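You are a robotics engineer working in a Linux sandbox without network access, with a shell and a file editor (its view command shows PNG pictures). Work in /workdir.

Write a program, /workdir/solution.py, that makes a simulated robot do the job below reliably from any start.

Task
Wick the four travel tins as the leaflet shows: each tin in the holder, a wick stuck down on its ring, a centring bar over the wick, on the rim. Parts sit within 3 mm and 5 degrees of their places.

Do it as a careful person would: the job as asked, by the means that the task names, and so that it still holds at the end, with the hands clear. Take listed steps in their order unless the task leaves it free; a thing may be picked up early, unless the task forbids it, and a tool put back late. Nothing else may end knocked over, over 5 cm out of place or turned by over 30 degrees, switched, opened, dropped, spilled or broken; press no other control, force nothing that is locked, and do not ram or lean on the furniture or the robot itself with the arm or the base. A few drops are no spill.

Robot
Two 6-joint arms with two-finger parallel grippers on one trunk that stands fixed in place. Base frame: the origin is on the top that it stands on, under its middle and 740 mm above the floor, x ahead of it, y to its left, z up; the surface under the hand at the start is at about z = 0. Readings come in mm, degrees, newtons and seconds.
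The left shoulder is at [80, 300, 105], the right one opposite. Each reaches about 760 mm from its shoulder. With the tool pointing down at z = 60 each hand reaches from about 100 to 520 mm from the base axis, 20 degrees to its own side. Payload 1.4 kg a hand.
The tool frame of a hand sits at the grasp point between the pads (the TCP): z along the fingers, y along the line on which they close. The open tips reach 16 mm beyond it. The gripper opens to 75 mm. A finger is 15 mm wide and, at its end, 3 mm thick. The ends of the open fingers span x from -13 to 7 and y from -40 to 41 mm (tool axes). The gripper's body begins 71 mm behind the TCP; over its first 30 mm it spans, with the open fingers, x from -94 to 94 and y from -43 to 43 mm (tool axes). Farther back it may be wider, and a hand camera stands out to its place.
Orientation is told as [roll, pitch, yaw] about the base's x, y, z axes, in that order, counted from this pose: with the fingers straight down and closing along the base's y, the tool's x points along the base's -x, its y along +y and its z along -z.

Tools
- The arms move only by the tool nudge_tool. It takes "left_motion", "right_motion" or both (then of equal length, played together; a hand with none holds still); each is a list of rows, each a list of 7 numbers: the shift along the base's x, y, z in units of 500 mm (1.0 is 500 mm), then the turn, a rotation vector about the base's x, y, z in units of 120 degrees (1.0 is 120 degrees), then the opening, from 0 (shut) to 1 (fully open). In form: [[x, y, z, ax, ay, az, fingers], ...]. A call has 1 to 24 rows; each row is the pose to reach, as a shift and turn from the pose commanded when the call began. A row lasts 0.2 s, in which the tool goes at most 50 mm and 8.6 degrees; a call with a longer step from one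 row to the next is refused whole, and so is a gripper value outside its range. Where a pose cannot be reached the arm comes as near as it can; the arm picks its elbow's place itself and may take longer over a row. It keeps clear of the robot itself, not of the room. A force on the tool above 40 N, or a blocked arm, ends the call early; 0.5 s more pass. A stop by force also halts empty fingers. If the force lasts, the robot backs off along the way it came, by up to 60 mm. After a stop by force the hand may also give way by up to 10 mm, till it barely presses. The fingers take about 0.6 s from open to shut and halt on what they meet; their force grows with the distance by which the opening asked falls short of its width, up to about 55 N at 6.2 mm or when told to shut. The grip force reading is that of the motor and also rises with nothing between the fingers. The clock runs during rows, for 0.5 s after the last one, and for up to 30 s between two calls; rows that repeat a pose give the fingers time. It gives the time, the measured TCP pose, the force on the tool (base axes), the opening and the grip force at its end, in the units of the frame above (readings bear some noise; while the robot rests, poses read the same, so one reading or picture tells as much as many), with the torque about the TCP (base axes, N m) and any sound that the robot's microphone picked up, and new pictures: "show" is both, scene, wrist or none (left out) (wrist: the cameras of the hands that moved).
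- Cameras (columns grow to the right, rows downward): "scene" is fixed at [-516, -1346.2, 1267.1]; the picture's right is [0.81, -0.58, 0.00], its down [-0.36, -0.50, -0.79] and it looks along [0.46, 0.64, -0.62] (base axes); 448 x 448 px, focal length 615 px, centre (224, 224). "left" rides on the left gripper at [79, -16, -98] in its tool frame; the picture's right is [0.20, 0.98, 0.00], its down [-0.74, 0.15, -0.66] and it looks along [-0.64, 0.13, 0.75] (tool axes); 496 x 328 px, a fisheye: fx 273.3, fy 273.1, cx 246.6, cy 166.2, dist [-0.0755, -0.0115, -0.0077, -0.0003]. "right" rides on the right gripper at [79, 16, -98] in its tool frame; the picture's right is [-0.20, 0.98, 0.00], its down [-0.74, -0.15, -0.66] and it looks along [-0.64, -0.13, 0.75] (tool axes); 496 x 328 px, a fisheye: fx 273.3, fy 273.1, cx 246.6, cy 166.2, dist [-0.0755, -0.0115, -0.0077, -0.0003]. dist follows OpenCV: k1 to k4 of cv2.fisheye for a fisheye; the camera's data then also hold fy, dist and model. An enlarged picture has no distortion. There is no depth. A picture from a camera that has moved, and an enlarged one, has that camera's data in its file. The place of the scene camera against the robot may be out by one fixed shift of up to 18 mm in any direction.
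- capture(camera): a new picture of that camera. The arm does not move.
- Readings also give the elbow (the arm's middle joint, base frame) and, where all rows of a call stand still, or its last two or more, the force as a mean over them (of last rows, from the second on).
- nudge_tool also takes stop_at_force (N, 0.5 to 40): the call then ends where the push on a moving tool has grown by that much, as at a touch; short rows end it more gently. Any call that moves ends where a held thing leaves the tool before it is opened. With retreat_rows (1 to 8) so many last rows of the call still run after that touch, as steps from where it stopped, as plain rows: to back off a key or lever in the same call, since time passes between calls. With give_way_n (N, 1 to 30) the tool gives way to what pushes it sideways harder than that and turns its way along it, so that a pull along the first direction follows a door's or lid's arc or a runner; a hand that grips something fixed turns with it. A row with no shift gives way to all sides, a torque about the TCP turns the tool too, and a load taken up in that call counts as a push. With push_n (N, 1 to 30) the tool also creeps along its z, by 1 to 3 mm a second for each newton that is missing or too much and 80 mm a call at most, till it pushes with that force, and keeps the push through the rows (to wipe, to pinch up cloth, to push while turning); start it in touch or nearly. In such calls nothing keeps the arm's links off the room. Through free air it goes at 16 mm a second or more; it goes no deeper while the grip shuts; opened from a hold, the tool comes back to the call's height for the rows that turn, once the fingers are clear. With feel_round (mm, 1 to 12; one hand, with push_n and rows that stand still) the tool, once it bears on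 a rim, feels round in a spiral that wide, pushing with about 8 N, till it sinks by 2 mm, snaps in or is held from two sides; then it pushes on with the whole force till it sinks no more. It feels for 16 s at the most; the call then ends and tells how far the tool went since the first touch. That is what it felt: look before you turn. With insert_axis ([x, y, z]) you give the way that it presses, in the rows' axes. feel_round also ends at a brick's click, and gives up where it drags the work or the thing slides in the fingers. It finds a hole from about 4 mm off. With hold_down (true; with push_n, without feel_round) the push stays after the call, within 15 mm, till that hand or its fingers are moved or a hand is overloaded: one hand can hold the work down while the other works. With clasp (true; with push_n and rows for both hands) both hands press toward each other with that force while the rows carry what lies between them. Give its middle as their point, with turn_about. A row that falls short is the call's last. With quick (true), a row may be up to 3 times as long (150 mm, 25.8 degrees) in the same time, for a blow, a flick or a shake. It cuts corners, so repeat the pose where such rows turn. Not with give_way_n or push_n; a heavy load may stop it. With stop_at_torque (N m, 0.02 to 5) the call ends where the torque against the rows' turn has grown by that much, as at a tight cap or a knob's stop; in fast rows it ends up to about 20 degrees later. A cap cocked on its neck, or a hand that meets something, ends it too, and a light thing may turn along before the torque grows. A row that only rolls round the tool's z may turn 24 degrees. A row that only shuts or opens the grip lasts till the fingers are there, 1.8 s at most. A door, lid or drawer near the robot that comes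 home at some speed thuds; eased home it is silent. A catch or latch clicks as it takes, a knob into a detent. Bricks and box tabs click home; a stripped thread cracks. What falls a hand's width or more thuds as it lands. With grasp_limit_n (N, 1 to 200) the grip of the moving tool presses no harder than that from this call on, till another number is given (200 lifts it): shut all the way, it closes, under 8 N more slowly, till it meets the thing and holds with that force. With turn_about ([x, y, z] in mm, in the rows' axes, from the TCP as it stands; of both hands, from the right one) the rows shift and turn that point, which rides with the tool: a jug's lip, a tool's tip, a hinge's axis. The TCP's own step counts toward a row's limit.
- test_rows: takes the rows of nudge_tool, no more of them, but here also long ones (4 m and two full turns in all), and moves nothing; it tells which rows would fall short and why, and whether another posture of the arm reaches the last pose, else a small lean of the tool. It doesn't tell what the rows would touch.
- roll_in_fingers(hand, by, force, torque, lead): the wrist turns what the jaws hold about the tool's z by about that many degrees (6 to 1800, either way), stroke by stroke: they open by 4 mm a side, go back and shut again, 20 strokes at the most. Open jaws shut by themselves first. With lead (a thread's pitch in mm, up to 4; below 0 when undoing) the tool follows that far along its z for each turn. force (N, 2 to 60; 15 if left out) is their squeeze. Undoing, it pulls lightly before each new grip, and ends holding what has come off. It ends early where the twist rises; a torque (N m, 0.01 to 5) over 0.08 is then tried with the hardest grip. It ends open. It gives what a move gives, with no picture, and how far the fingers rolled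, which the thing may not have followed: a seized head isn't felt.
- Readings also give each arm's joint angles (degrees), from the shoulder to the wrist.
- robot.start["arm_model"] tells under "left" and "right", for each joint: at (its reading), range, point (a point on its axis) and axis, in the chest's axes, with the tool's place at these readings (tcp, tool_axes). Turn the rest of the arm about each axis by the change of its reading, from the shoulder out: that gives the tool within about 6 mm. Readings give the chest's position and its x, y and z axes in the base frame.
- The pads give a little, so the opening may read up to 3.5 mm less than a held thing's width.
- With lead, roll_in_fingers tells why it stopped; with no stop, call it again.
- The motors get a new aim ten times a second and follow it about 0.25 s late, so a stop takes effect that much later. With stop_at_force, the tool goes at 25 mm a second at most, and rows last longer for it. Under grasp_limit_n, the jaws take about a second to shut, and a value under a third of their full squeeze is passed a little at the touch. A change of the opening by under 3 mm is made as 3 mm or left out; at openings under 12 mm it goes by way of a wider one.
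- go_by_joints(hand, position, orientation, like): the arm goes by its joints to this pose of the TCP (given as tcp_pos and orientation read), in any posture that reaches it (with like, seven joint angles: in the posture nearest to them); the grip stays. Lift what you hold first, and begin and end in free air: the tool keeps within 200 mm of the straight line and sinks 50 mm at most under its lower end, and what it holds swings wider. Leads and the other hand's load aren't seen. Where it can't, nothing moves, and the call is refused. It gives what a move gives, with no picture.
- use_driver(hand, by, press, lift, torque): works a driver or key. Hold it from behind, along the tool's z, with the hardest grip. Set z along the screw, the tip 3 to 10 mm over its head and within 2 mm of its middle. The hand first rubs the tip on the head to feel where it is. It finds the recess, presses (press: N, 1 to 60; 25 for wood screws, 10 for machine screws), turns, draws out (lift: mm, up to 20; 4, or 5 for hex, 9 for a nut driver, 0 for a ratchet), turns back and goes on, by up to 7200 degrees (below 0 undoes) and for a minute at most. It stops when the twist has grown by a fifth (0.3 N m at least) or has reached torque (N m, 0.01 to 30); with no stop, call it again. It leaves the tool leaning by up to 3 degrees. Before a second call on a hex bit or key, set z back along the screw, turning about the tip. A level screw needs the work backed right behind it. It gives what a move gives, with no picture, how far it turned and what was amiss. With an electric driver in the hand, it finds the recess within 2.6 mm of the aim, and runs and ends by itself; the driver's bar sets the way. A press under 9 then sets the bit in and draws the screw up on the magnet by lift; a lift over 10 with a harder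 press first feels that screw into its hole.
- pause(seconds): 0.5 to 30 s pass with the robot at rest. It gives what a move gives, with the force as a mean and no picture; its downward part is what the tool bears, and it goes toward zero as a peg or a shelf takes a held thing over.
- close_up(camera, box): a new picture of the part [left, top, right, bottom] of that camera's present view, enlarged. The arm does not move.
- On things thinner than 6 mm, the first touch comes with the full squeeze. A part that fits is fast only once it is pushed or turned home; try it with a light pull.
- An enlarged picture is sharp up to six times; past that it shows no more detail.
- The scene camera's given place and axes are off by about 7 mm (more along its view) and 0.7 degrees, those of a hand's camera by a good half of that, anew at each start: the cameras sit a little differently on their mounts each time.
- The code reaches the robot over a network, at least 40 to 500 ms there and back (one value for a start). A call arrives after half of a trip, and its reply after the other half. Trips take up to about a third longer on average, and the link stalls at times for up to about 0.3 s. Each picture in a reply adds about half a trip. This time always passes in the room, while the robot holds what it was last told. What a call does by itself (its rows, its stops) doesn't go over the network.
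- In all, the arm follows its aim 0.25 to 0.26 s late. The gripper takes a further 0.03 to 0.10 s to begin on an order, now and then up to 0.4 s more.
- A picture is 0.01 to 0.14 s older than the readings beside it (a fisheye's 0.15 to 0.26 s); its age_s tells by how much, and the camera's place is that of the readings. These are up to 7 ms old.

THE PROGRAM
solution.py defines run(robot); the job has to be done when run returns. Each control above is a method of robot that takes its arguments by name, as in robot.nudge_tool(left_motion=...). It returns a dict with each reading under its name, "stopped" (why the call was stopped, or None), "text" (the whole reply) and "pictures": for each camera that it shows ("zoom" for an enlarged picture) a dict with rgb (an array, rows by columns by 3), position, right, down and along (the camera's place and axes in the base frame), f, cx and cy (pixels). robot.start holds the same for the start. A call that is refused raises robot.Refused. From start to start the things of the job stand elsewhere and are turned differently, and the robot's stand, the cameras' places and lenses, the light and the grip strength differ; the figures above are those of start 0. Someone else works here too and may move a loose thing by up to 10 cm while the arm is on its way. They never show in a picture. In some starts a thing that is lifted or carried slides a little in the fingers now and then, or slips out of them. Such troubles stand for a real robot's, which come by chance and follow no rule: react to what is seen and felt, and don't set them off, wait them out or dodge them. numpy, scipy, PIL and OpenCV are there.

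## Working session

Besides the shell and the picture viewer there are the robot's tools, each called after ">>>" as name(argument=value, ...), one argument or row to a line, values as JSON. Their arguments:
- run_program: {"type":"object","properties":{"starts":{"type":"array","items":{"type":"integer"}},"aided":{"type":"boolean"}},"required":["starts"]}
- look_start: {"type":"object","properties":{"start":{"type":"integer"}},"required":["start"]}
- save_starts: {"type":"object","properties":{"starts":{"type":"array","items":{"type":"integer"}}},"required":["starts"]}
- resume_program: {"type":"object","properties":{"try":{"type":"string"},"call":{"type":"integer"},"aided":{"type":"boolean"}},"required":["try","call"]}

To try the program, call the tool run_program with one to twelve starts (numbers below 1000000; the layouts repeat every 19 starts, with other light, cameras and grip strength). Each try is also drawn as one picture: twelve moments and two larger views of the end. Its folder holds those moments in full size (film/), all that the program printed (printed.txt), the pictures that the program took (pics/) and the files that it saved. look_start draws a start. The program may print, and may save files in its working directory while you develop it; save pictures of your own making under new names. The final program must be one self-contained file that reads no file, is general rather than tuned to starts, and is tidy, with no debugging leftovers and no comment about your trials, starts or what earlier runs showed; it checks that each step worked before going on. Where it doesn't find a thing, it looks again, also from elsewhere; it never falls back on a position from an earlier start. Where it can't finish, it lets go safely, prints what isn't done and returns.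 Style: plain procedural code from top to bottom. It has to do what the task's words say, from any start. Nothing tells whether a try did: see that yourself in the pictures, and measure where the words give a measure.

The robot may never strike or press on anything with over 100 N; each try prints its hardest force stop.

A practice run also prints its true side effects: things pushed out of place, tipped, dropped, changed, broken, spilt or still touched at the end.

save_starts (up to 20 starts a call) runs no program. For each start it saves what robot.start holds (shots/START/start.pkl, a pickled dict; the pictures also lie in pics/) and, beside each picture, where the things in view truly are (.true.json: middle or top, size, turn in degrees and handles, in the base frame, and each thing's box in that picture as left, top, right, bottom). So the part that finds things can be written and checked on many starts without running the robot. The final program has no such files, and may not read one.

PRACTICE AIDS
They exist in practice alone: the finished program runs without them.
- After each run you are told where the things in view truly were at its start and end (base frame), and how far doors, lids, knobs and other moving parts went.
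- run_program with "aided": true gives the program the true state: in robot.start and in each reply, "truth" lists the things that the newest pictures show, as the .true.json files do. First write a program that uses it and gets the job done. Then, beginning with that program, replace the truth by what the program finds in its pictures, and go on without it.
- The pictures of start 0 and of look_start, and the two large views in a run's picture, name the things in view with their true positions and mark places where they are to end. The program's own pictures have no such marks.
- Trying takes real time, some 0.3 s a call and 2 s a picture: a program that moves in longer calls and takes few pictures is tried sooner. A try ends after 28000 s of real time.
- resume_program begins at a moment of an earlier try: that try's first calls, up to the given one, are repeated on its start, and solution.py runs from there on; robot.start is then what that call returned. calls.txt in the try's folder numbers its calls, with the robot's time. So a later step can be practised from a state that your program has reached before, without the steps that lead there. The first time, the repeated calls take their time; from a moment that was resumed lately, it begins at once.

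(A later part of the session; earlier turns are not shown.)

```bash
cd /workdir/dev; cat p1_base.py
```

```text
from itertools import combinations, product

import cv2
import numpy as np
from scipy.ndimage import distance_transform_edt, gaussian_filter, map_coordinates
from scipy.optimize import linear_sum_assignment
from scipy.spatial.transform import Rotation

# Sizes of the parts, in mm.
HOLDER_TOP, POCKET_FLOOR, POCKET_RADIUS, POCKET_PITCH = 16.0, 6.0, 29.6, 90.0
TIN_RADIUS, TIN_HEIGHT, TIN_FLOOR, RING_INSIDE, RING_OUTSIDE = 29.25, 37.6, 4.0, 8.6, 10.05
WICK_LENGTH, WICK_RADIUS, TAB_RADIUS, TAB_TOP, PLATE_TOP = 90.0, 1.45, 7.7, 2.0, 6.0
BAR_HEIGHT, HUB_RADIUS, HOLE_RADIUS, ARM_LENGTH, ARM_HALF_WIDTH, ARM_TOP, LIP_DEPTH = 22.0, 9.0, 2.4, 35.5, 7.0, 9.0, 6.0

HANDS = ("left", "right")
JOINTS = [0, 1, 3, 4, 5, 6]
TOOL_DOWN = np.diag([-1.0, 1.0, -1.0])
FINGERTIP = (6.0, 39.0, 14.6)

WORLD = {}
ARMS = {}


class Setback(Exception):
    """A step did not work out."""


# ---------------------------------------------------------------- geometry

def turn(vector):
    """Rotation matrix of a rotation vector in degrees."""
    return Rotation.from_rotvec(vector, degrees=True).as_matrix()


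def turn_vector(matrix):
    return Rotation.from_matrix(matrix).as_rotvec(degrees=True)


def frame(position=(0, 0, 0), rotation=None):
    pose = np.eye(4)
    pose[:3, 3] = position
    if rotation is not None:
        pose[:3, :3] = rotation
    return pose


def inverse(pose):
    return frame(-pose[:3, :3].T @ pose[:3, 3], pose[:3, :3].T)


def apply(pose, points):
    return np.asarray(points, float) @ pose[:3, :3].T + pose[:3, 3]


def nudged(pose, change):
    """The pose shifted by change[:3] and turned about its own origin by change[3:6]."""
    return frame(pose[:3, 3] + change[:3], turn(change[3:6]) @ pose[:3, :3])


def shifted(pose, shift):
    return frame(pose[:3, 3] + shift, pose[:3, :3])


def difference(pose, other):
    """The change that leads from other to pose."""
    return np.r_[pose[:3, 3] - other[:3, 3], turn_vector(pose[:3, :3] @ other[:3, :3].T)]


def upright(pose, height):
    return frame([*pose[:2, 3], height], turn([0, 0, bearing(pose[:, 0])]))


def tool_pose(position, heading, tilt):
    """Fingers down, closing across the heading, their tips swung towards it by tilt."""
    return frame(position, turn([0, 0, heading]) @ turn([0, -tilt, 0]) @ TOOL_DOWN)


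def wrap(angle, period=360.0):
    return (angle + period / 2) % period - period / 2


def bearing(vector):
    return np.degrees(np.arctan2(vector[1], vector[0]))


def unit(vector):
    return vector / (np.linalg.norm(vector, axis=-1, keepdims=True) + 1e-12)


def squared_up(matrix):
    left, _, right = np.linalg.svd(matrix)
    return left @ right


# ---------------------------------------------------------------- the arms

def set_up_arm(hand):
    start = WORLD["robot"].start
    model = start["arm_model"][hand]
    chest = np.array(start["chest position"])
    side = 1.0 if hand == "right" else -1.0
    mount = squared_up([[-0.203 * side, -0.7385, -0.643], [0.9792, -0.153 * side, -0.1332 * side], [0, -0.6567, 0.7542]])
    points = np.array(model["point"])[JOINTS] + chest
    ARMS[hand] = {
        "at": np.array(model["at"])[JOINTS],
        "range": np.array(model["range"])[JOINTS],
        "points": points,
        "axes": unit(np.array(model["axis"])[JOINTS]),
        "tool": frame(model["tcp"] + chest, squared_up(np.array(model["tool_axes"]).T)),
        "base": points[0, :2],
        "nominal mount": frame([79, 16.3 * side, -98], mount),
        "mount": frame([79, 16.3 * side, -98], mount),
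        "errors": USUAL_ERRORS,
        "spread": np.diag(ERROR_SIZES ** 2),
        "views": [],
        "tried": {kind: [] for kind in KINDS},
        "opening": 1.0,
        "held": None,
        "parked": False,
    }


def forward(hand, angles):
    """Tool poses, joint axes and joint points for rows of joint angles."""
    arm = ARMS[hand]
    angles = np.atleast_2d(angles)
    poses = np.tile(np.eye(4), (len(angles), 1, 1))
    axes, points = [], []
    for axis, point, change in zip(arm["axes"], arm["points"], (angles - arm["at"]).T):
        axes.append(poses[:, :3, :3] @ axis)
        points.append(poses[:, :3, :3] @ point + poses[:, :3, 3])
        step = np.tile(np.eye(4), (len(angles), 1, 1))
        step[:, :3, :3] = turn(change[:, None] * axis)
        step[:, :3, 3] = point - step[:, :3, :3] @ point
        poses = poses @ step
    return poses @ arm["tool"], np.stack(axes, 1), np.stack(points, 1)


def joint_angles(hand, poses):
    """Joint angles for tool poses, and whether they reach them."""
    arm = ARMS[hand]
    poses = np.asarray(poses).reshape(-1, 4, 4)
    wrist = poses[:, :3, 3] + poses[:, :3, :3] @ [-44, 0, -166]
    around = np.degrees(np.arctan2(wrist[:, 1] - arm["base"][1], wrist[:, 0] - arm["base"][0]))
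    heading = np.degrees(np.arctan2(-poses[:, 0, 1], poses[:, 1, 1]))
    angles = np.tile([0.0, 20, 90, 60, 90, 0], (len(poses), 1))
    angles[:, 0] = around * arm["axes"][0, 2]
    angles[:, 5] = wrap(heading - around) * np.sign(arm["axes"][0, 2]) * -1
    for _ in range(14):
        reached, axes, points = forward(hand, angles)
        twist = np.radians(turn_vector(poses[:, :3, :3] @ reached[:, :3, :3].transpose(0, 2, 1)))
        miss = np.c_[poses[:, :3, 3] - reached[:, :3, 3], 200 * twist]
        rates = np.concatenate([np.cross(axes, reached[:, None, :3, 3] - points), 200 * axes], 2)
        step = np.degrees(np.linalg.solve(rates @ rates.transpose(0, 2, 1) + 20 * np.eye(6), rates @ miss[..., None])[..., 0])
        angles += step / np.maximum(1, np.abs(step).max(1, keepdims=True) / 25)
        angles[:, 2] = np.maximum(angles[:, 2], 12)
    return angles, np.linalg.norm(miss, axis=1) < 1


def read_pose(hand):
    now = WORLD["now"]
    rotation = Rotation.from_euler("xyz", now[hand + "_orientation"], degrees=True).as_matrix()
    return frame(now[hand + "_tcp_pos"], rotation @ TOOL_DOWN)


def read_angles(hand):
    return np.array(WORLD["now"][hand + "_joint angles"])[JOINTS]


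# The readings' errors: six joint offsets, three joints' sag, the arm's place and the camera's.
ERROR_SIZES = np.array([1.0, 1.0, 1.0, 3.0, 2.5, 4.0, 0.15, 0.25, 0.4,
                        20.0, 20.0, 3.0, 0.1, 0.15, 2.5, 4.0, 4.0, 4.0, 0.25, 0.25, 0.25])
USUAL_ERRORS = np.r_[np.zeros(6), 0.05, 0.1, 0.4, np.zeros(12)]
VIEW_SCATTER = np.array([0.7, 0.7, 0.5, 0.12, 0.12, 0.15])


def joint_offsets(hand, angles, errors):
    """By how much the joints truly stand off their readings."""
    poses, axes, points = forward(hand, angles)
    weights = [(points[:, 1] + points[:, 2]) / 2, (points[:, 2] + points[:, 3]) / 2, points[:, 4],
               poses[:, :3, 3] + poses[:, :3, :3] @ [-40, 0, -120]]
    offsets = np.tile(errors[:6], (len(poses), 1))
    for joint in (1, 2, 3):
        for centre, mass in list(zip(weights, (1.2, 1.0, 0.6, 0.8)))[joint - 1:]:
            moment = np.cross(centre - points[:, joint], [0, 0, -0.00981 * mass])
            offsets[:, joint] += errors[5 + joint] * (moment * axes[:, joint]).sum(1)
    return offsets


def base_shift(hand, errors):
    base = frame([*ARMS[hand]["base"], 0])
    return nudged(base, errors[9:15]) @ inverse(base)


def correction(hand, angles, errors):
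    """The transforms that take the read tool pose to the true one, for rows of joint angles."""
    return true_poses(hand, angles, errors) @ np.linalg.inv(forward(hand, angles)[0])


def camera_mount(hand, errors):
    return nudged(ARMS[hand]["nominal mount"], errors[15:21])


def true_pose(hand):
    return correction(hand, read_angles(hand), ARMS[hand]["errors"])[0] @ read_pose(hand)


def true_poses(hand, angles, errors):
    return base_shift(hand, errors) @ forward(hand, angles + joint_offsets(hand, angles, errors))[0]


def base_of(hand):
    return apply(base_shift(hand, ARMS[hand]["errors"]), [*ARMS[hand]["base"], 0])


def posture(hand, poses):
    """Joint readings for true tool poses, and for each the degrees left to the nearest joint limit."""
    arm = ARMS[hand]
    angles, reached = joint_angles(hand, inverse(base_shift(hand, arm["errors"])) @ poses)
    angles -= joint_offsets(hand, angles, arm["errors"])
    margin = np.minimum(angles - arm["range"][:, 0], arm["range"][:, 1] - angles)
    margin[:, 2] = np.minimum(margin[:, 2], (angles[:, 2] - 28) / 2)
    return angles, np.where(reached, margin.min(1), -30)


def reading_for(hand, pose):
    """What the tool's pose has to read for the tool to be at this true pose."""
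    return inverse(correction(hand, posture(hand, pose)[0], ARMS[hand]["errors"])[0]) @ pose


def model_cameras(hand, views, errors):
    angles = np.array([view["angles"] for view in views])
    return correction(hand, angles, errors) @ np.array([view["read"] for view in views]) @ camera_mount(hand, errors)


def camera_rates(hand, views):
    """The modelled camera poses of the views, and how they change with each of the errors."""
    errors = ARMS[hand]["errors"]
    cameras = model_cameras(hand, views, errors)
    rates = np.zeros((len(views), 6, len(errors)))
    for k in range(len(errors)):
        moved = model_cameras(hand, views, errors + 0.01 * np.eye(len(errors))[k])
        rates[:, :3, k] = (moved[:, :3, 3] - cameras[:, :3, 3]) / 0.01
        rates[:, 3:, k] = turn_vector(moved[:, :3, :3] @ cameras[:, :3, :3].transpose(0, 2, 1)) / 0.01
    return cameras, rates


def calibrate(hand):
    """Fit the arm's errors to all views in which the holder told where the camera was."""
    arm = ARMS[hand]
    for _ in range(3):
        normal = np.diag(ERROR_SIZES ** -2.0)
        pull = normal @ (USUAL_ERRORS - arm["errors"])
        if arm["views"]:
            for view, camera, rates in zip(arm["views"], *camera_rates(hand, arm["views"])):
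                weight = np.linalg.inv(view["spread"] + np.diag(VIEW_SCATTER ** 2))
                miss = difference(view["camera"], camera)
                weight = weight / (1 + (miss @ weight @ miss / 30 if view.get("used") else 0))
                normal += rates.T @ weight @ rates
                pull += rates.T @ weight @ miss
                view["used"] = True
        if "tips" in arm:
            def tip_places(errors):
                return apply(inverse(camera_mount(hand, errors)), fingertips()).ravel()
            rates = np.array([tip_places(arm["errors"] + step) - tip_places(arm["errors"] - step)
                              for step in 0.01 * np.eye(len(pull))]).T / 0.02
            normal += rates.T @ rates / 0.1
            pull += rates.T @ (arm["tips"].ravel() - tip_places(arm["errors"])) / 0.1
        arm["spread"] = np.linalg.inv(normal)
        arm["errors"] = arm["errors"] + arm["spread"] @ pull
    arm["mount"] = camera_mount(hand, arm["errors"])


def fingertips():
    return np.array([FINGERTIP, FINGERTIP]) * [[1, -1, 1], [1, 1, 1]]


def call(name, **arguments):
    """Use one of the robot's controls and keep its readings."""
    robot = WORLD["robot"]
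    try:
        reply = getattr(robot, name)(**arguments)
    except robot.Refused as refusal:
        raise Setback(f"{name} was refused ({refusal})") from refusal
    if "left_tcp_pos" in reply:
        WORLD["now"] = reply
    return reply


def play(hand, readings, **options):
    """One call that takes the tool's reading through these poses, from the one it has."""
    here = read_pose(hand)
    readings = [*between(here, readings[0], 48, 8.4)[:-1], *readings][:24]
    rows = [[*(change[:3] / 500), *(change[3:] / 120), ARMS[hand]["opening"]]
            for change in (difference(reading, here) for reading in readings)]
    reply = call("nudge_tool", **{hand + "_motion": np.round(rows, 6).tolist()}, **options)
    held = ARMS[hand]["held"]
    if held:
        before, held["pose"] = held["pose"], true_pose(hand) @ held["grip"]
        if not grips(hand, held):
            back = (before - held["pose"])[:3, 3]
            held["pose"] = upright(shifted(held["pose"], back * min(0.5, 60 / (np.linalg.norm(back) + 1))), 0)
            ARMS[hand]["held"] = None
            for bar in (thing for thing in WORLD["things"] if thing["kind"] == "bar" and thing["pocket"] is not None):
                bar["astray"] |= np.linalg.norm((bar["pose"] - held["pose"])[:2, 3]) < 160
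            raise Setback(f"the {held['kind']} slipped out of the fingers")
    if reply["stopped"] and "stop_at_force" not in options:
        raise Setback(f"the {hand} hand was stopped on its way")
    return reply


def grips(hand, thing):
    """Whether the fingers stand as far apart as they do on such a thing."""
    least, most = KINDS[thing["kind"]]["width"]
    return (0.4 if thing["fallen"] else least) < WORLD["now"][hand + "_opening"] < most


def between(start, goal, step, angle=7):
    """Poses on the straight way to the goal, at most step mm and angle degrees apart."""
    change = difference(goal, start)
    count = int(max(1, np.ceil(np.linalg.norm(change[:3]) / step), np.ceil(np.linalg.norm(change[3:]) / angle)))
    return [nudged(start, change * (k + 1) / count) for k in range(count)]


def follow(hand, readings, **options):
    while True:
        reply = play(hand, readings[:14], **options)
        readings = readings[14:]
        if reply["stopped"] or not len(readings):
            return reply


def move(hand, goal, step=30, **options):
    """Go straight to a true pose."""
    return follow(hand, between(read_pose(hand), reading_for(hand, goal), step), **options)


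def settle(hand, goal, within=0.8):
    """Go to a true pose, and make up for what the soft joints fall short."""
    for _ in range(4):
        miss = difference(goal, true_pose(hand))
        if np.linalg.norm(miss * [1, 1, 0.4, 1, 1, 0.6]) < within:
            return
        move(hand, goal)


def set_fingers(hand, width, **options):
    if ARMS[hand]["opening"] != width / 75:
        ARMS[hand]["opening"] = width / 75
        play(hand, [read_pose(hand)] * 2, **options)


# ---------------------------------------------------------------- pictures

def pixels(view, points):
    """Where points given in the camera's frame lie in the picture."""
    x, y, z = np.moveaxis(np.asarray(points, float), -1, 0)
    if view.get("model") == "fisheye":
        radius = np.hypot(x, y) + 1e-9
        angle = np.minimum(np.arctan2(radius, z), 1.3)
        scale = angle * np.polyval([*view["dist"][::-1], 1], angle ** 2) / radius
    else:
        scale = 1 / np.maximum(z, 1e-3)
    return np.stack([view["cx"] + view["f"] * scale * x, view["cy"] + view.get("fy", view["f"]) * scale * y], -1)


def project(view, points):
    return pixels(view, apply(inverse(view["camera"]), points))


def rays(view, places):
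    """Unit directions in the camera's frame through places of the picture."""
    flat = (np.asarray(places, float) - [view["cx"], view["cy"]]) / [view["f"], view.get("fy", view["f"])]
    if view.get("model") != "fisheye":
        return unit(np.concatenate([flat, np.ones_like(flat[..., :1])], -1))
    bent = angle = np.linalg.norm(flat, axis=-1, keepdims=True)
    for _ in range(8):
        angle = np.minimum(bent / np.polyval([*view["dist"][::-1], 1], angle ** 2), 1.3)
    return np.concatenate([np.sin(angle) * unit(flat), np.cos(angle)], -1)


def on_level(view, places, height):
    """The points at this height that the places of the picture show."""
    camera = view["camera"]
    ways = rays(view, places) @ camera[:3, :3].T
    return camera[:3, 3] + ways * (height - camera[2, 3]) / np.minimum(ways[..., 2:], -0.02)


def sample(image, places):
    return map_coordinates(image, [places[..., 1] - 0.5, places[..., 0] - 0.5], order=1, mode="nearest")


def in_picture(view, places, border=0):
    height, width = view["rgb"].shape[:2]
    return ((places > border) & (places < [width - border, height - border])).all(-1)


def as_view(hand, picture):
    view = dict(picture, hand=hand, angles=read_angles(hand), read=read_pose(hand), opening=WORLD["now"][hand + "_opening"])
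    view["camera"] = true_pose(hand) @ ARMS[hand]["mount"]
    view["image"] = gaussian_filter(picture["rgb"].astype(np.float32), (0.6, 0.6, 0))
    return view


def look(hand):
    return as_view(hand, call("capture", camera=hand)["pictures"][hand])


def look_closer(hand, points, border=8):
    """An enlarged picture that holds these points."""
    lens = WORLD["robot"].start["pictures"][hand]
    size = np.array(lens["rgb"].shape[1::-1])
    places = pixels(lens, apply(inverse(true_pose(hand) @ ARMS[hand]["mount"]), points))
    half = np.clip(np.ptp(places, axis=0).max() / 2 + border, 42, size[1] / 2 - 1)
    middle = np.clip((places.min(0) + places.max(0)) / 2, half, size - half)
    box = [int(value) for value in np.r_[middle - half, middle + half]]
    return as_view(hand, call("close_up", camera=hand, box=box)["pictures"]["zoom"])
```

```bash
cd /workdir/dev; cat p2_edges.py p3_find.py p4_measure.py
```

```text
# ---------------------------------------------------------------- fitting shapes to edges

# How an edge shows: colour weights, and whether it is a step down outwards or any step.
WOOD_EDGE = (0.8, 0.2, 0.0, "down")
HOLE_EDGE = (-0.8, -0.2, 0.0, "down")
RIM_EDGE = (0.0, 0.2, 0.8, "down")
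LIGHT_EDGE = (0.33, 0.33, 0.33, "down")
DARK_EDGE = (-0.33, -0.33, -0.33, "down")
ORANGE_EDGE = (0.7, -0.9, 0.0, "down")
ANY_EDGE = (1.0, 1.0, 1.0, "any")


def circle(centre, radius, count, look_as):
    angle = (np.arange(count) + 0.5) * 2 * np.pi / count
    outward = np.c_[np.cos(angle), np.sin(angle), np.zeros(count)]
    return centre + radius * outward, np.cross([0, 0, 1], outward), look_as


def line(start, end, count, look_as):
    start, end = np.array(start, float), np.array(end, float)
    share = (np.arange(count)[:, None] + 0.5) / count
    return start + share * (end - start), np.tile(unit(end - start), (count, 1)), look_as


def rectangle(half_x, half_y, height, spacing, look_as):
    corners = np.array([[half_x, -half_y, height], [half_x, half_y, height], [-half_x, half_y, height], [-half_x, -half_y, height]])
    return [line(a, b, int(np.linalg.norm(b - a) / spacing), look_as) for a, b in zip(corners, np.roll(corners, -1, 0))]


def only(edge, keep):
    return edge[0][keep], edge[1][keep], edge[2]


def outline_mask(view, bodies, grow=3):
    """Mask of the picture's parts that these convex sets of points cover."""
    mask = np.zeros(view["rgb"].shape[:2], np.uint8)
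    for body in bodies:
        points = apply(inverse(view["camera"]), body)
        if points[:, 2].max() > 10:
            places = np.clip(pixels(view, points), -3000, 3000)
            cv2.fillConvexPoly(mask, cv2.convexHull(np.round(places - 0.5).astype(np.int32)), 1)
    return cv2.dilate(mask, np.ones((2 * grow + 1, 2 * grow + 1), np.uint8)) > 0


def cylinder(radius, low, high, count=16):
    return np.vstack([circle([0, 0, z], radius, count, None)[0] for z in (low, high)])


def hand_mask(view):
    """Where the hand's own fingers and body, or the lens's rim, hide the room."""
    hand = view["hand"]
    tool = view["camera"] @ inverse(ARMS[hand]["mount"])
    half = view["opening"] / 2
    sections = [(16, -3, 6.5, 3), (-4, -13, 7.5, 8), (-30, -30, 9, 21), (-52, -45, 10, 32), (-71, -58, 10, 32)]
    bodies = []
    for side in (-1, 1):
        rings = [[(x, side * (half + y), z) for x in (back, front) for y in (0, thick)] for z, back, front, thick in sections]
        bodies += [apply(tool, a + b) for a, b in zip(rings, rings[1:])]
    bodies += [apply(tool, [(x, y, z) for x in (-60, 15) for y in (edge, edge + 20) for z in (-69, -95)]) for edge in range(-60, 60, 20)]
    mask = outline_mask(view, bodies, int(round(view["f"] / 130)))
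    if view.get("model") == "fisheye":
        rows, columns = np.indices(mask.shape)
        mask |= np.hypot(columns - view["cx"], rows - view["cy"]) > 246
    return mask


def joined(edges):
    """The points, tangents and looks of all these edges."""
    looks = [edge[2] for edge in edges for _ in edge[0]]
    return np.vstack([edge[0] for edge in edges]), np.vstack([edge[1] for edge in edges]), looks


def edges_in_picture(view, points, tangents):
    """For edge points in the camera's frame, their places and the directions along and across the edge."""
    places = pixels(view, points)
    along = unit(pixels(view, points + 0.1 * tangents) - places)
    return places, along, along[..., ::-1] * [-1, 1]


def colours_at(image, places):
    return np.stack([sample(image[..., channel], places) for channel in range(3)], -1)


def edge_strength(steps, looks):
    """How well colour steps, in one row for each edge point, fit the edges' looks."""
    weights, any_step = np.array([each[:3] for each in looks]), np.array([each[3] == "any" for each in looks])
    return np.where(any_step[:, None], np.linalg.norm(steps, axis=-1) / 1.7, (steps * weights[:, None]).sum(-1))


def rough_fits(view, edges, poses, blur):
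    """How near the edges come to those of the blurred picture, at each of many poses in the camera's frame."""
    points, tangents, looks = joined(edges)
    turns = poses[:, :3, :3].transpose(0, 2, 1)
    places, _, outward = edges_in_picture(view, points @ turns + poses[:, None, :3, 3], tangents @ turns)
    image = cv2.GaussianBlur(view["image"], (0, 0), blur)
    steps = colours_at(image, places - blur * outward) - colours_at(image, places + blur * outward)
    return np.tanh(abs(edge_strength(steps.transpose(1, 0, 2), looks)) / (0.25 * image.mean())).mean(0)


def find_edges(view, points, tangents, looks, reach, hidden):
    """For each model point (in the camera's frame), the picture's edge nearest across it."""
    places, along, outward = edges_in_picture(view, points, tangents)
    offsets = np.arange(-reach - 2, reach + 2.01, 0.5)
    grid = places[:, None] + outward[:, None] * offsets[:, None]
    profile = sum(colours_at(view["image"], grid + k * along[:, None]) for k in (-1.2, 0, 1.2)) / 3
    response = edge_strength(profile[:, 2:-6] - profile[:, 6:-2], looks)
    offsets = offsets[4:-4]
    peak = np.zeros(response.shape, bool)
    peak[:, 1:-1] = (response[:, 1:-1] >= response[:, :-2]) & (response[:, 1:-1] > response[:, 2:])
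    peak &= sample(hidden.astype(np.uint8), grid[:, 4:-4]) == 0
    best = np.clip(np.where(peak, response * np.exp(-0.7 * (offsets / reach) ** 2), 0).argmax(1), 1, len(offsets) - 2)
    rows = np.arange(len(points))
    before, at, after = (response[rows, best + k] for k in (-1, 0, 1))
    offset = offsets[best] + 0.25 * np.clip((before - after) / np.minimum(before - 2 * at + after, -1e-6), -1, 1)
    visible = in_picture(view, places, 4) & (points[:, 2] > 10) & (sample(hidden.astype(np.uint8), places) == 0)
    found = visible & peak[rows, best] & (at > 2 + 0.04 * profile.mean((1, 2)))
    return places + outward * offset[:, None], outward, found, visible


def fit_shape(view, edges, placing, spread, reaches, hidden, start=None, noise=1.2):
    """Find the parameters with which placing(parameters) puts the edges, in the camera's frame, on those of the picture.

    spread is the parameters' covariance beforehand. Gives the parameters, the information that the picture adds,
    the number of edge points that agree and their share of the visible ones."""
    points, tangents, looks = joined(edges)
    prior = np.linalg.inv(spread)
    values = np.zeros(len(prior)) if start is None else np.array(start, float)
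    for reach in reaches:
        pose = placing(values)
        targets, outward, found, visible = find_edges(view, apply(pose, points), tangents @ pose[:3, :3].T, looks, reach, hidden)

        def misses(values):
            return ((pixels(view, apply(placing(values), points[found])) - targets[found]) * outward[found]).sum(1)

        rates = np.array([misses(values + step) - misses(values) for step in 0.01 * np.eye(len(values))]).T / 0.01
        for scale in (reach / 2, reach / 3, reach / 4, reach / 5):
            miss = misses(values)
            weight = 1 / (1 + (miss / max(scale, 0.5)) ** 2) ** 2 / noise ** 2
            information = rates.T @ (rates * weight[:, None])
            values = values - np.linalg.solve(information + prior, rates.T @ (weight * miss) + prior @ values)
    agree = int((np.abs(misses(values)) < max(0.8, 0.3 * view["f"] / np.linalg.norm(placing(values)[:3, 3]))).sum())
    return values, information, agree, agree / max(visible.sum(), 1)


def pocket(index):
    """Middle of a pocket, on the table's level."""
    return apply(WORLD["holder"], [0, (index - 1.5) * POCKET_PITCH, 0])


def holder_edges():
    edges = rectangle(45, 195, HOLDER_TOP, 6, WOOD_EDGE)
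    edges += [circle([32 * a, 182 * b, HOLDER_TOP + 0.3], 3.9, 8, ANY_EDGE) for a in (-1, 1) for b in (-1, 1)]
    for index in range(4):
        if not in_pocket(index):
            edges.append(circle([0, (index - 1.5) * POCKET_PITCH, HOLDER_TOP], POCKET_RADIUS, 40, HOLE_EDGE))
    return edges


def update_camera(view):
    view["camera"] = model_cameras(view["hand"], [view], ARMS[view["hand"]]["errors"])[0]


def learn_from(view, change, spread):
    """Learn the arm's errors from a view whose camera was found off by a change, with this covariance."""
    sighting = {"angles": view["angles"], "read": view["read"], "camera": nudged(view["camera"], change), "spread": spread}
    ARMS[view["hand"]]["views"].append(sighting)
    calibrate(view["hand"])
    update_camera(view)


def sight_holder(view):
    """Find the holder's edges in a view and learn from them. Gives its pose as seen from there, or None."""
    hand = view["hand"]
    update_camera(view)
    hidden = hand_mask(view) | outline_mask(view, [body for thing in WORLD["things"] for body in bodies_of(thing)])
    rates = camera_rates(hand, [view])[1][0]
    spread = rates @ ARMS[hand]["spread"] @ rates.T + np.diag(VIEW_SCATTER ** 2)
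    guess = view["camera"]

    def placing(change):
        return inverse(nudged(guess, change)) @ WORLD["holder"]

    doubt = view["f"] * (np.radians(np.sqrt(np.trace(spread[3:, 3:]))) + np.sqrt(np.trace(spread[:3, :3])) / 300)
    reaches = [reach for reach in (24, 16, 10) if reach < 3 * doubt] + [6, 4, 3, 2, 2]
    starts = np.random.default_rng(0).multivariate_normal(np.zeros(6), spread, int(min(doubt // 2, 14)))
    fits = [fit_shape(view, holder_edges(), placing, spread, reaches, hidden, start) for start in [None, *starts]]
    change, information, agree, share = max(fits, key=lambda fit: fit[2])
    if share < 0.65 or agree < (130 if doubt > 10 else 50):
        return None
    own_spread = np.linalg.inv(information + 1e-4 * np.eye(6))
    own_change = own_spread @ (information + np.linalg.inv(spread)) @ change
    learn_from(view, own_change, own_spread)
    return view["camera"] @ placing(change)


def find_fingertips(hand, views):
    """Where the open fingers' tips lie in the camera's frame, from the mean of several pictures."""
    view, mount = views[0], ARMS[hand]["nominal mount"]
    mean = np.mean([each["rgb"] for each in views], 0).max(2).astype(np.float32)
    places = []
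    for tip in apply(inverse(mount), fingertips()):
        corner = (pixels(view, tip) - [32, 28]).astype(int)
        patch = cv2.resize(mean[corner[1]:corner[1] + 72, corner[0]:corner[0] + 64], None, fx=6, fy=6, interpolation=cv2.INTER_CUBIC)
        threshold = np.percentile(patch, [8, 45]).mean()
        for _ in range(2):
            _, labels, stats, _ = cv2.connectedComponentsWithStats((patch < threshold).astype(np.uint8))
            rows, columns = np.nonzero(labels == 1 + stats[1:, 4].argmax())
            top = rows < rows.min() + 15
            x, y = int(columns[top].mean()), int(rows[top].mean())
            threshold = np.percentile(patch[max(0, y - 36):y + 48, max(0, x - 36):x + 36], [8, 65]).mean()
        places.append(corner + (np.array([columns[top].mean(), rows[top].mean()]) + 0.5) / 6)
    ways = rays(view, places)
    across = mount[:3, :3].T @ [0, 2 * FINGERTIP[1], 0]
    lengths, miss = np.linalg.lstsq(np.c_[-ways[0], ways[1]], across, rcond=None)[:2]
    tips = ways * lengths[:, None]
    if miss[0] < 1.5 ** 2 and np.linalg.norm(apply(mount, tips) - fingertips(), axis=1).max() < 20:
        ARMS[hand]["tips"] = tips


# ---------------------------------------------------------------- finding things by colour

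GREEN, GREY, WARM, REDNESS, LIGHT, SEEN = range(6)
TABLE_MIDDLE, TABLE_HALF = (300, 0), (440, 840)


def learn_table_colour(hand, views):
    colours = np.vstack([view["image"][~hand_mask(view)][::7] for view in views])
    green = (colours[:, 1] > 1.1 * colours[:, 0]) & (colours[:, 1] > colours[:, 2]) & (colours[:, 1] > 25)
    ARMS[hand]["table colour"] = np.median(colours[green], 0)


def against_table(view):
    """The logarithms of a picture's colours over the table's."""
    return np.log((view["image"] + 3) / (ARMS[view["hand"]]["table colour"] + 3))


def colour_classes(view):
    """Layers for the colours and the brightness, told against the table's, and for what the hand does not hide."""
    if "classes" not in view:
        logs = against_table(view)
        light = logs[..., 1]
        red, blue = logs[..., 0] - light, logs[..., 2] - light
        seen = ~hand_mask(view)
        lit = logs.max(-1) > -0.55
        grey = (red < 0.53) & (blue > -0.21)
        layers = [(red < 0.17) & (light > -1.0), (red >= 0.17) & grey & lit, (red >= 0.17) & ~grey & lit,
                  np.clip(red, 0, 1) * lit, np.clip((light + 1) / 2.5, 0, 1), 1]
        view["classes"] = np.stack([layer * seen * 255 for layer in layers], -1).astype(np.uint8)
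    return view["classes"]


def top_view(views, height, cell=2):
    """The places of a level grid, and the share of each colour that the views show there."""
    axes = [np.arange(centre - span, centre + span + 1, cell) for centre, span in zip(TABLE_MIDDLE, TABLE_HALF)]
    grid = np.stack(np.meshgrid(*axes, [height], indexing="ij"), -1)[:, :, 0].astype(np.float32)
    shares = np.zeros((*grid.shape[:2], 6), np.float32)
    for view in views:
        points = apply(inverse(view["camera"]), grid)
        places = (pixels(view, points) - 0.5).astype(np.float32)
        distance = np.linalg.norm(points, axis=-1)
        weight = (300 / distance) ** 5 * (points[..., 2] > 0.4 * distance)
        classes = colour_classes(view)
        shares += np.dstack([cv2.remap(classes[..., k:k + 3].copy(), places, None, cv2.INTER_LINEAR) for k in (0, 3)]) * weight[..., None] / 255
    return grid, shares / (shares[..., SEEN:] + 0.002)


def stencil(half_length, half_width, yaw, cell, round_ends=False):
    """A turned rectangle, or a disc, that sums to one."""
    reach = int(np.hypot(half_length, half_width) / cell) + 1
    x, y = np.mgrid[-reach:reach + 1, -reach:reach + 1] * cell
    along, across = turn([0, 0, -yaw])[:2, :2] @ [x.ravel(), y.ravel()]
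    inside = half_length - np.hypot(along, across) if round_ends else np.minimum(half_length - abs(along), half_width - abs(across))
    return np.clip(inside / cell + 0.5, 0, 1).reshape(x.shape).astype(np.float32)


def best_places(grid, scores, least, apart):
    """Poses at the peaks of score maps, one map for each yaw, the best first."""
    yaws = list(scores)
    stack = np.array([scores[yaw] for yaw in yaws])
    score, found = stack.max(0), []
    while score.max() > least and len(found) < 12:
        peak = np.unravel_index(score.argmax(), score.shape)
        found.append((float(score[peak]), frame([*grid[peak][:2], 0], turn([0, 0, yaws[stack[:, peak[0], peak[1]].argmax()]]))))
        score = np.where(np.linalg.norm(grid - grid[peak], axis=-1) < apart, 0, score)
    return found


def shape_means(shares, inside, outside, size, band, yaw, cell, round_ends=False):
    """At each place the mean of some layers within a shape, and of others in a band round it."""
    near, far = (stencil(size[0] + width, size[1] + width, yaw, cell, round_ends) for width in band)
    kernels = stencil(*size, yaw, cell, round_ends), far - np.pad(near, (len(far) - len(near)) // 2)
    means = []
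    for layers, kernel in zip((inside, outside), kernels):
        part, seen = (cv2.filter2D(shares[..., chosen].sum(-1), -1, kernel / kernel.sum(), borderType=cv2.BORDER_CONSTANT)
                      for chosen in (layers, [SEEN]))
        means.append(part / np.maximum(seen, 0.75))
    return np.array(means)


def spot_holder(views):
    grid, shares = top_view(views, HOLDER_TOP, cell=5)
    scores = {yaw: shape_means(shares, [GREY, WARM], [GREEN], (195, 45), (6, 26), yaw, 5).prod(0) for yaw in range(0, 180, 2)}
    return best_places(grid, scores, 0.5, 200)


def spot_tins(views):
    grid, shares = top_view(views, TIN_HEIGHT)
    score = shape_means(shares, [GREY], [GREEN, WARM], (27, 27), (4, 12), 0, 2, True).prod(0)
    return best_places(grid, {0: score}, 0.62, 50)


def spot_bars(views):
    grid, shares = top_view(views, 10)
    on_table = cv2.blur(shares[..., GREEN], (70, 70)) > 0.15
    scores = {}
    for yaw in range(0, 180, 6):
        bar, around = shape_means(shares, [REDNESS], [REDNESS], (34, 6), (5, 11), yaw, 2)
        scores[yaw] = (bar - around) * (bar > 0.5) * on_table
    return best_places(grid, scores, 0.38, 45)


def spot_plate(views):
    grid, shares = top_view(views, PLATE_TOP, cell=4)
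    scores = {yaw: shape_means(shares, [GREY, WARM], [GREEN], (98, 28), (4, 12), yaw, 4).prod(0) for yaw in range(0, 180, 3)}
    return best_places(grid, scores, 0.62, 150)


def spot_wicks(views):
    grid, shares = top_view(views, PLATE_TOP + 1)
    tab, around = shape_means(shares, [LIGHT], [LIGHT], (6, 6), (3, 8), 0, 2, True)
    on_plate = shape_means(shares, [GREY, WARM], [GREY, WARM], (6, 6), (3, 8), 0, 2, True).prod(0)
    on_plate *= (abs(apply(inverse(WORLD["plate"]), grid)[..., :2]) < (92, 22)).all(-1)
    return best_places(grid, {0: (around - tab) * 5 * on_plate ** 4}, 0.22, 25)


# ---------------------------------------------------------------- measuring things closely

def tin_edges(eye):
    """The edges of a tin that an eye at this place of the tin's frame sees."""
    rim = circle([0, 0, TIN_HEIGHT], TIN_RADIUS, 96, RIM_EDGE)
    far = unit(rim[0][:, :2]) @ unit(eye[:2]) < -0.7
    edges = [only(rim, ~far), (*only(rim, far)[:2], ANY_EDGE)]
    for ring in (circle([0, 0, TIN_FLOOR], RING_OUTSIDE, 32, DARK_EDGE), circle([0, 0, TIN_FLOOR], RING_INSIDE, 32, LIGHT_EDGE)):
        edges.append(only(ring, np.hypot(*seen_at(eye, ring[0], TIN_HEIGHT).T[:2]) < TIN_RADIUS - 2))
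    return edges


def flank_edges(eye, radius, low, high, count, look_as):
    """The two sides of an upright rod."""
    side = radius * unit(np.cross([0, 0, 1], eye))
    return [line(side + [0, 0, low], side + [0, 0, high], count, look_as), line([0, 0, high] - side, [0, 0, low] - side, count, look_as)]


def tip_edge(eye):
    """The rounded end of a wick."""
    centre = np.array([0, 0, WICK_LENGTH - WICK_RADIUS])
    side = unit(np.cross([0, 0, 1], eye - centre))
    up = np.cross(unit(eye - centre), side)
    angle = np.linspace(-0.8, 0.8, 7)[:, None]
    return centre + WICK_RADIUS * (up * np.cos(angle) + side * np.sin(angle)), side * np.cos(angle) - up * np.sin(angle), ANY_EDGE


def wick_edges(eye):
    tab = circle([0, 0, TAB_TOP], TAB_RADIUS, 64, ANY_EDGE)
    facing = unit(tab[0][:, :2]) @ unit(eye[:2])
    return [only(tab, (facing < 0.5) & (facing > -0.95)), tip_edge(eye), *flank_edges(eye, WICK_RADIUS, 10, WICK_LENGTH - 4, 24, ANY_EDGE)]


def seen_at(eye, points, height):
    """Where the lines of sight through these points pass a height."""
    return points + (eye - points) * (height - points[:, 2:]) / (eye[2] - points[:, 2:])


def bar_edges(eye):
    """The outline of a bar, and the top of its hub."""
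    top = circle([0, 0, BAR_HEIGHT], HUB_RADIUS, 40, ANY_EDGE)
    far = top[0][:, :2] @ eye[:2] < HUB_RADIUS ** 2
    edges = [only(top, ~far & (np.arange(40) % 2 == 0)), circle([0, 0, BAR_HEIGHT], HOLE_RADIUS, 10, DARK_EDGE)]
    for edge in [(*only(top, far)[:2], ORANGE_EDGE), *flank_edges(eye, HUB_RADIUS, ARM_TOP, BAR_HEIGHT, 6, ORANGE_EDGE)]:
        edges.append(only(edge, abs(seen_at(eye, edge[0], ARM_TOP - 1)[:, 1]) > ARM_HALF_WIDTH + 2))
    for points, tangents, look_as in rectangle(ARM_LENGTH, ARM_HALF_WIDTH, ARM_TOP, 1.6, ORANGE_EDGE):
        facing = (eye - points[0]) @ np.cross(tangents[0], [0, 0, 1])
        if facing > 0 and abs(tangents[0, 1]) > 0.5:
            points[:, 2] = 0
        elif facing > 10:
            look_as = WOOD_EDGE
        hub = np.min([np.hypot(*seen_at(eye, points, height).T[:2]) for height in np.linspace(ARM_TOP, BAR_HEIGHT, 6)], 0)
        edges.append(only((points, tangents, look_as), hub > HUB_RADIUS + 2))
    return edges


def box(half_x, half_y, low, high):
    return np.array([(a * half_x, b * half_y, z) for a in (-1, 0, 1) for b in (-1, 1) for z in (low, high)])


# For each kind of thing: its edges and convex bodies; the blocks that it fills (half length, half width, rounding, height);
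# the opening to take it with and the widths read on it; the height of the fingertips on it and the tool's best tilt;
# the turn that leaves it the same; its height in a pocket; and the gaps over that place to arrive at, to aim from and to be in by.
KINDS = {
    "tin": {"edges": tin_edges, "spot": spot_tins, "bodies": [cylinder(TIN_RADIUS, 0, TIN_HEIGHT)],
            "blocks": [(0, 0, TIN_RADIUS, TIN_HEIGHT)], "opening": 75, "width": (50, 61), "tips": 15, "tilt": 5,
            "period": 15, "seat": POCKET_FLOOR, "gaps": (52, 17, 9)},
    "wick": {"edges": wick_edges, "spot": spot_wicks,
             "bodies": [cylinder(TAB_RADIUS, 0, TAB_TOP, 8), *(cylinder(WICK_RADIUS, z, z + 22.5, 3) for z in (0, 22.5, 45, 67.5))],
             "blocks": [(0, 0, 3, WICK_LENGTH)], "opening": 24, "width": (0.6, 4), "tips": 53, "tilt": 11,
             "period": 15, "seat": POCKET_FLOOR + TIN_FLOOR, "gaps": (55, 8, 0)},
    "bar": {"edges": bar_edges, "spot": spot_bars,
            "bodies": [box(ARM_LENGTH, ARM_HALF_WIDTH, 0, ARM_TOP), cylinder(HUB_RADIUS, 0, BAR_HEIGHT, 8)],
            "blocks": [(ARM_LENGTH, ARM_HALF_WIDTH, 0, ARM_TOP), (0, 0, HUB_RADIUS, BAR_HEIGHT)], "opening": 36, "width": (14.5, 20),
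            "tips": 4.5, "tilt": 5, "period": 180, "seat": POCKET_FLOOR + TIN_HEIGHT - LIP_DEPTH, "gaps": (72, 13, 5)},
}


def bodies_of(thing):
    return [apply(thing["pose"], body) for body in KINDS[thing["kind"]]["bodies"]]


def in_pocket(index):
    """The things that have been put in a pocket, by their kind."""
    return {thing["kind"]: thing for thing in WORLD["things"] if thing["pocket"] == index}


def measure(view, kind, guess, sizes, bodies=(), pivot=None):
    """A thing's pose in a view and the share of its edges found, from a guess and the doubt in it (mm and degrees, about a pivot)."""
    pivot = frame(guess[:3, 3]) if pivot is None else pivot
    to_pivot, from_pivot = inverse(view["camera"]) @ pivot, inverse(pivot) @ guess

    def placing(change):
        return to_pivot @ frame(change[:3], turn(change[3:])) @ from_pivot

    def edges_at(change):
        return KINDS[kind]["edges"](inverse(placing(change))[:3, 3])

    hidden = hand_mask(view) | outline_mask(view, bodies)
    scale = view["f"] / np.linalg.norm(placing(np.zeros(6))[:3, 3])
    starts = np.random.default_rng(0).normal(size=(int(60 * sizes[0] ** 2), 6)) * sizes
    rough = rough_fits(view, edges_at(np.zeros(6)), np.array([placing(start) for start in starts]), 1.2 * scale)
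    reaches = [max(3, round(scale * reach)) for reach in (2.5, 1.6, 1, 0.7, 0.5, 0.5)]
    fits = [fit_shape(view, edges_at(start), placing, np.diag(np.square(sizes)), reaches, hidden, start)
            for start in [np.zeros(6), *starts[np.argsort(-rough)[:4]]]]
    change, _, agree, share = max(fits, key=lambda fit: fit[2])
    return view["camera"] @ placing(change), share if agree >= 25 else 0


def is_threaded(view, pose):
    """Whether a pale wick shows in front of the hub of a bar at this pose."""
    red, light, _ = colours_at(against_table(view), project(view, apply(pose, cylinder(1.2, BAR_HEIGHT + 4, BAR_HEIGHT + 8)))).T
    return np.mean(red - light < 0.55) > 0.2
```

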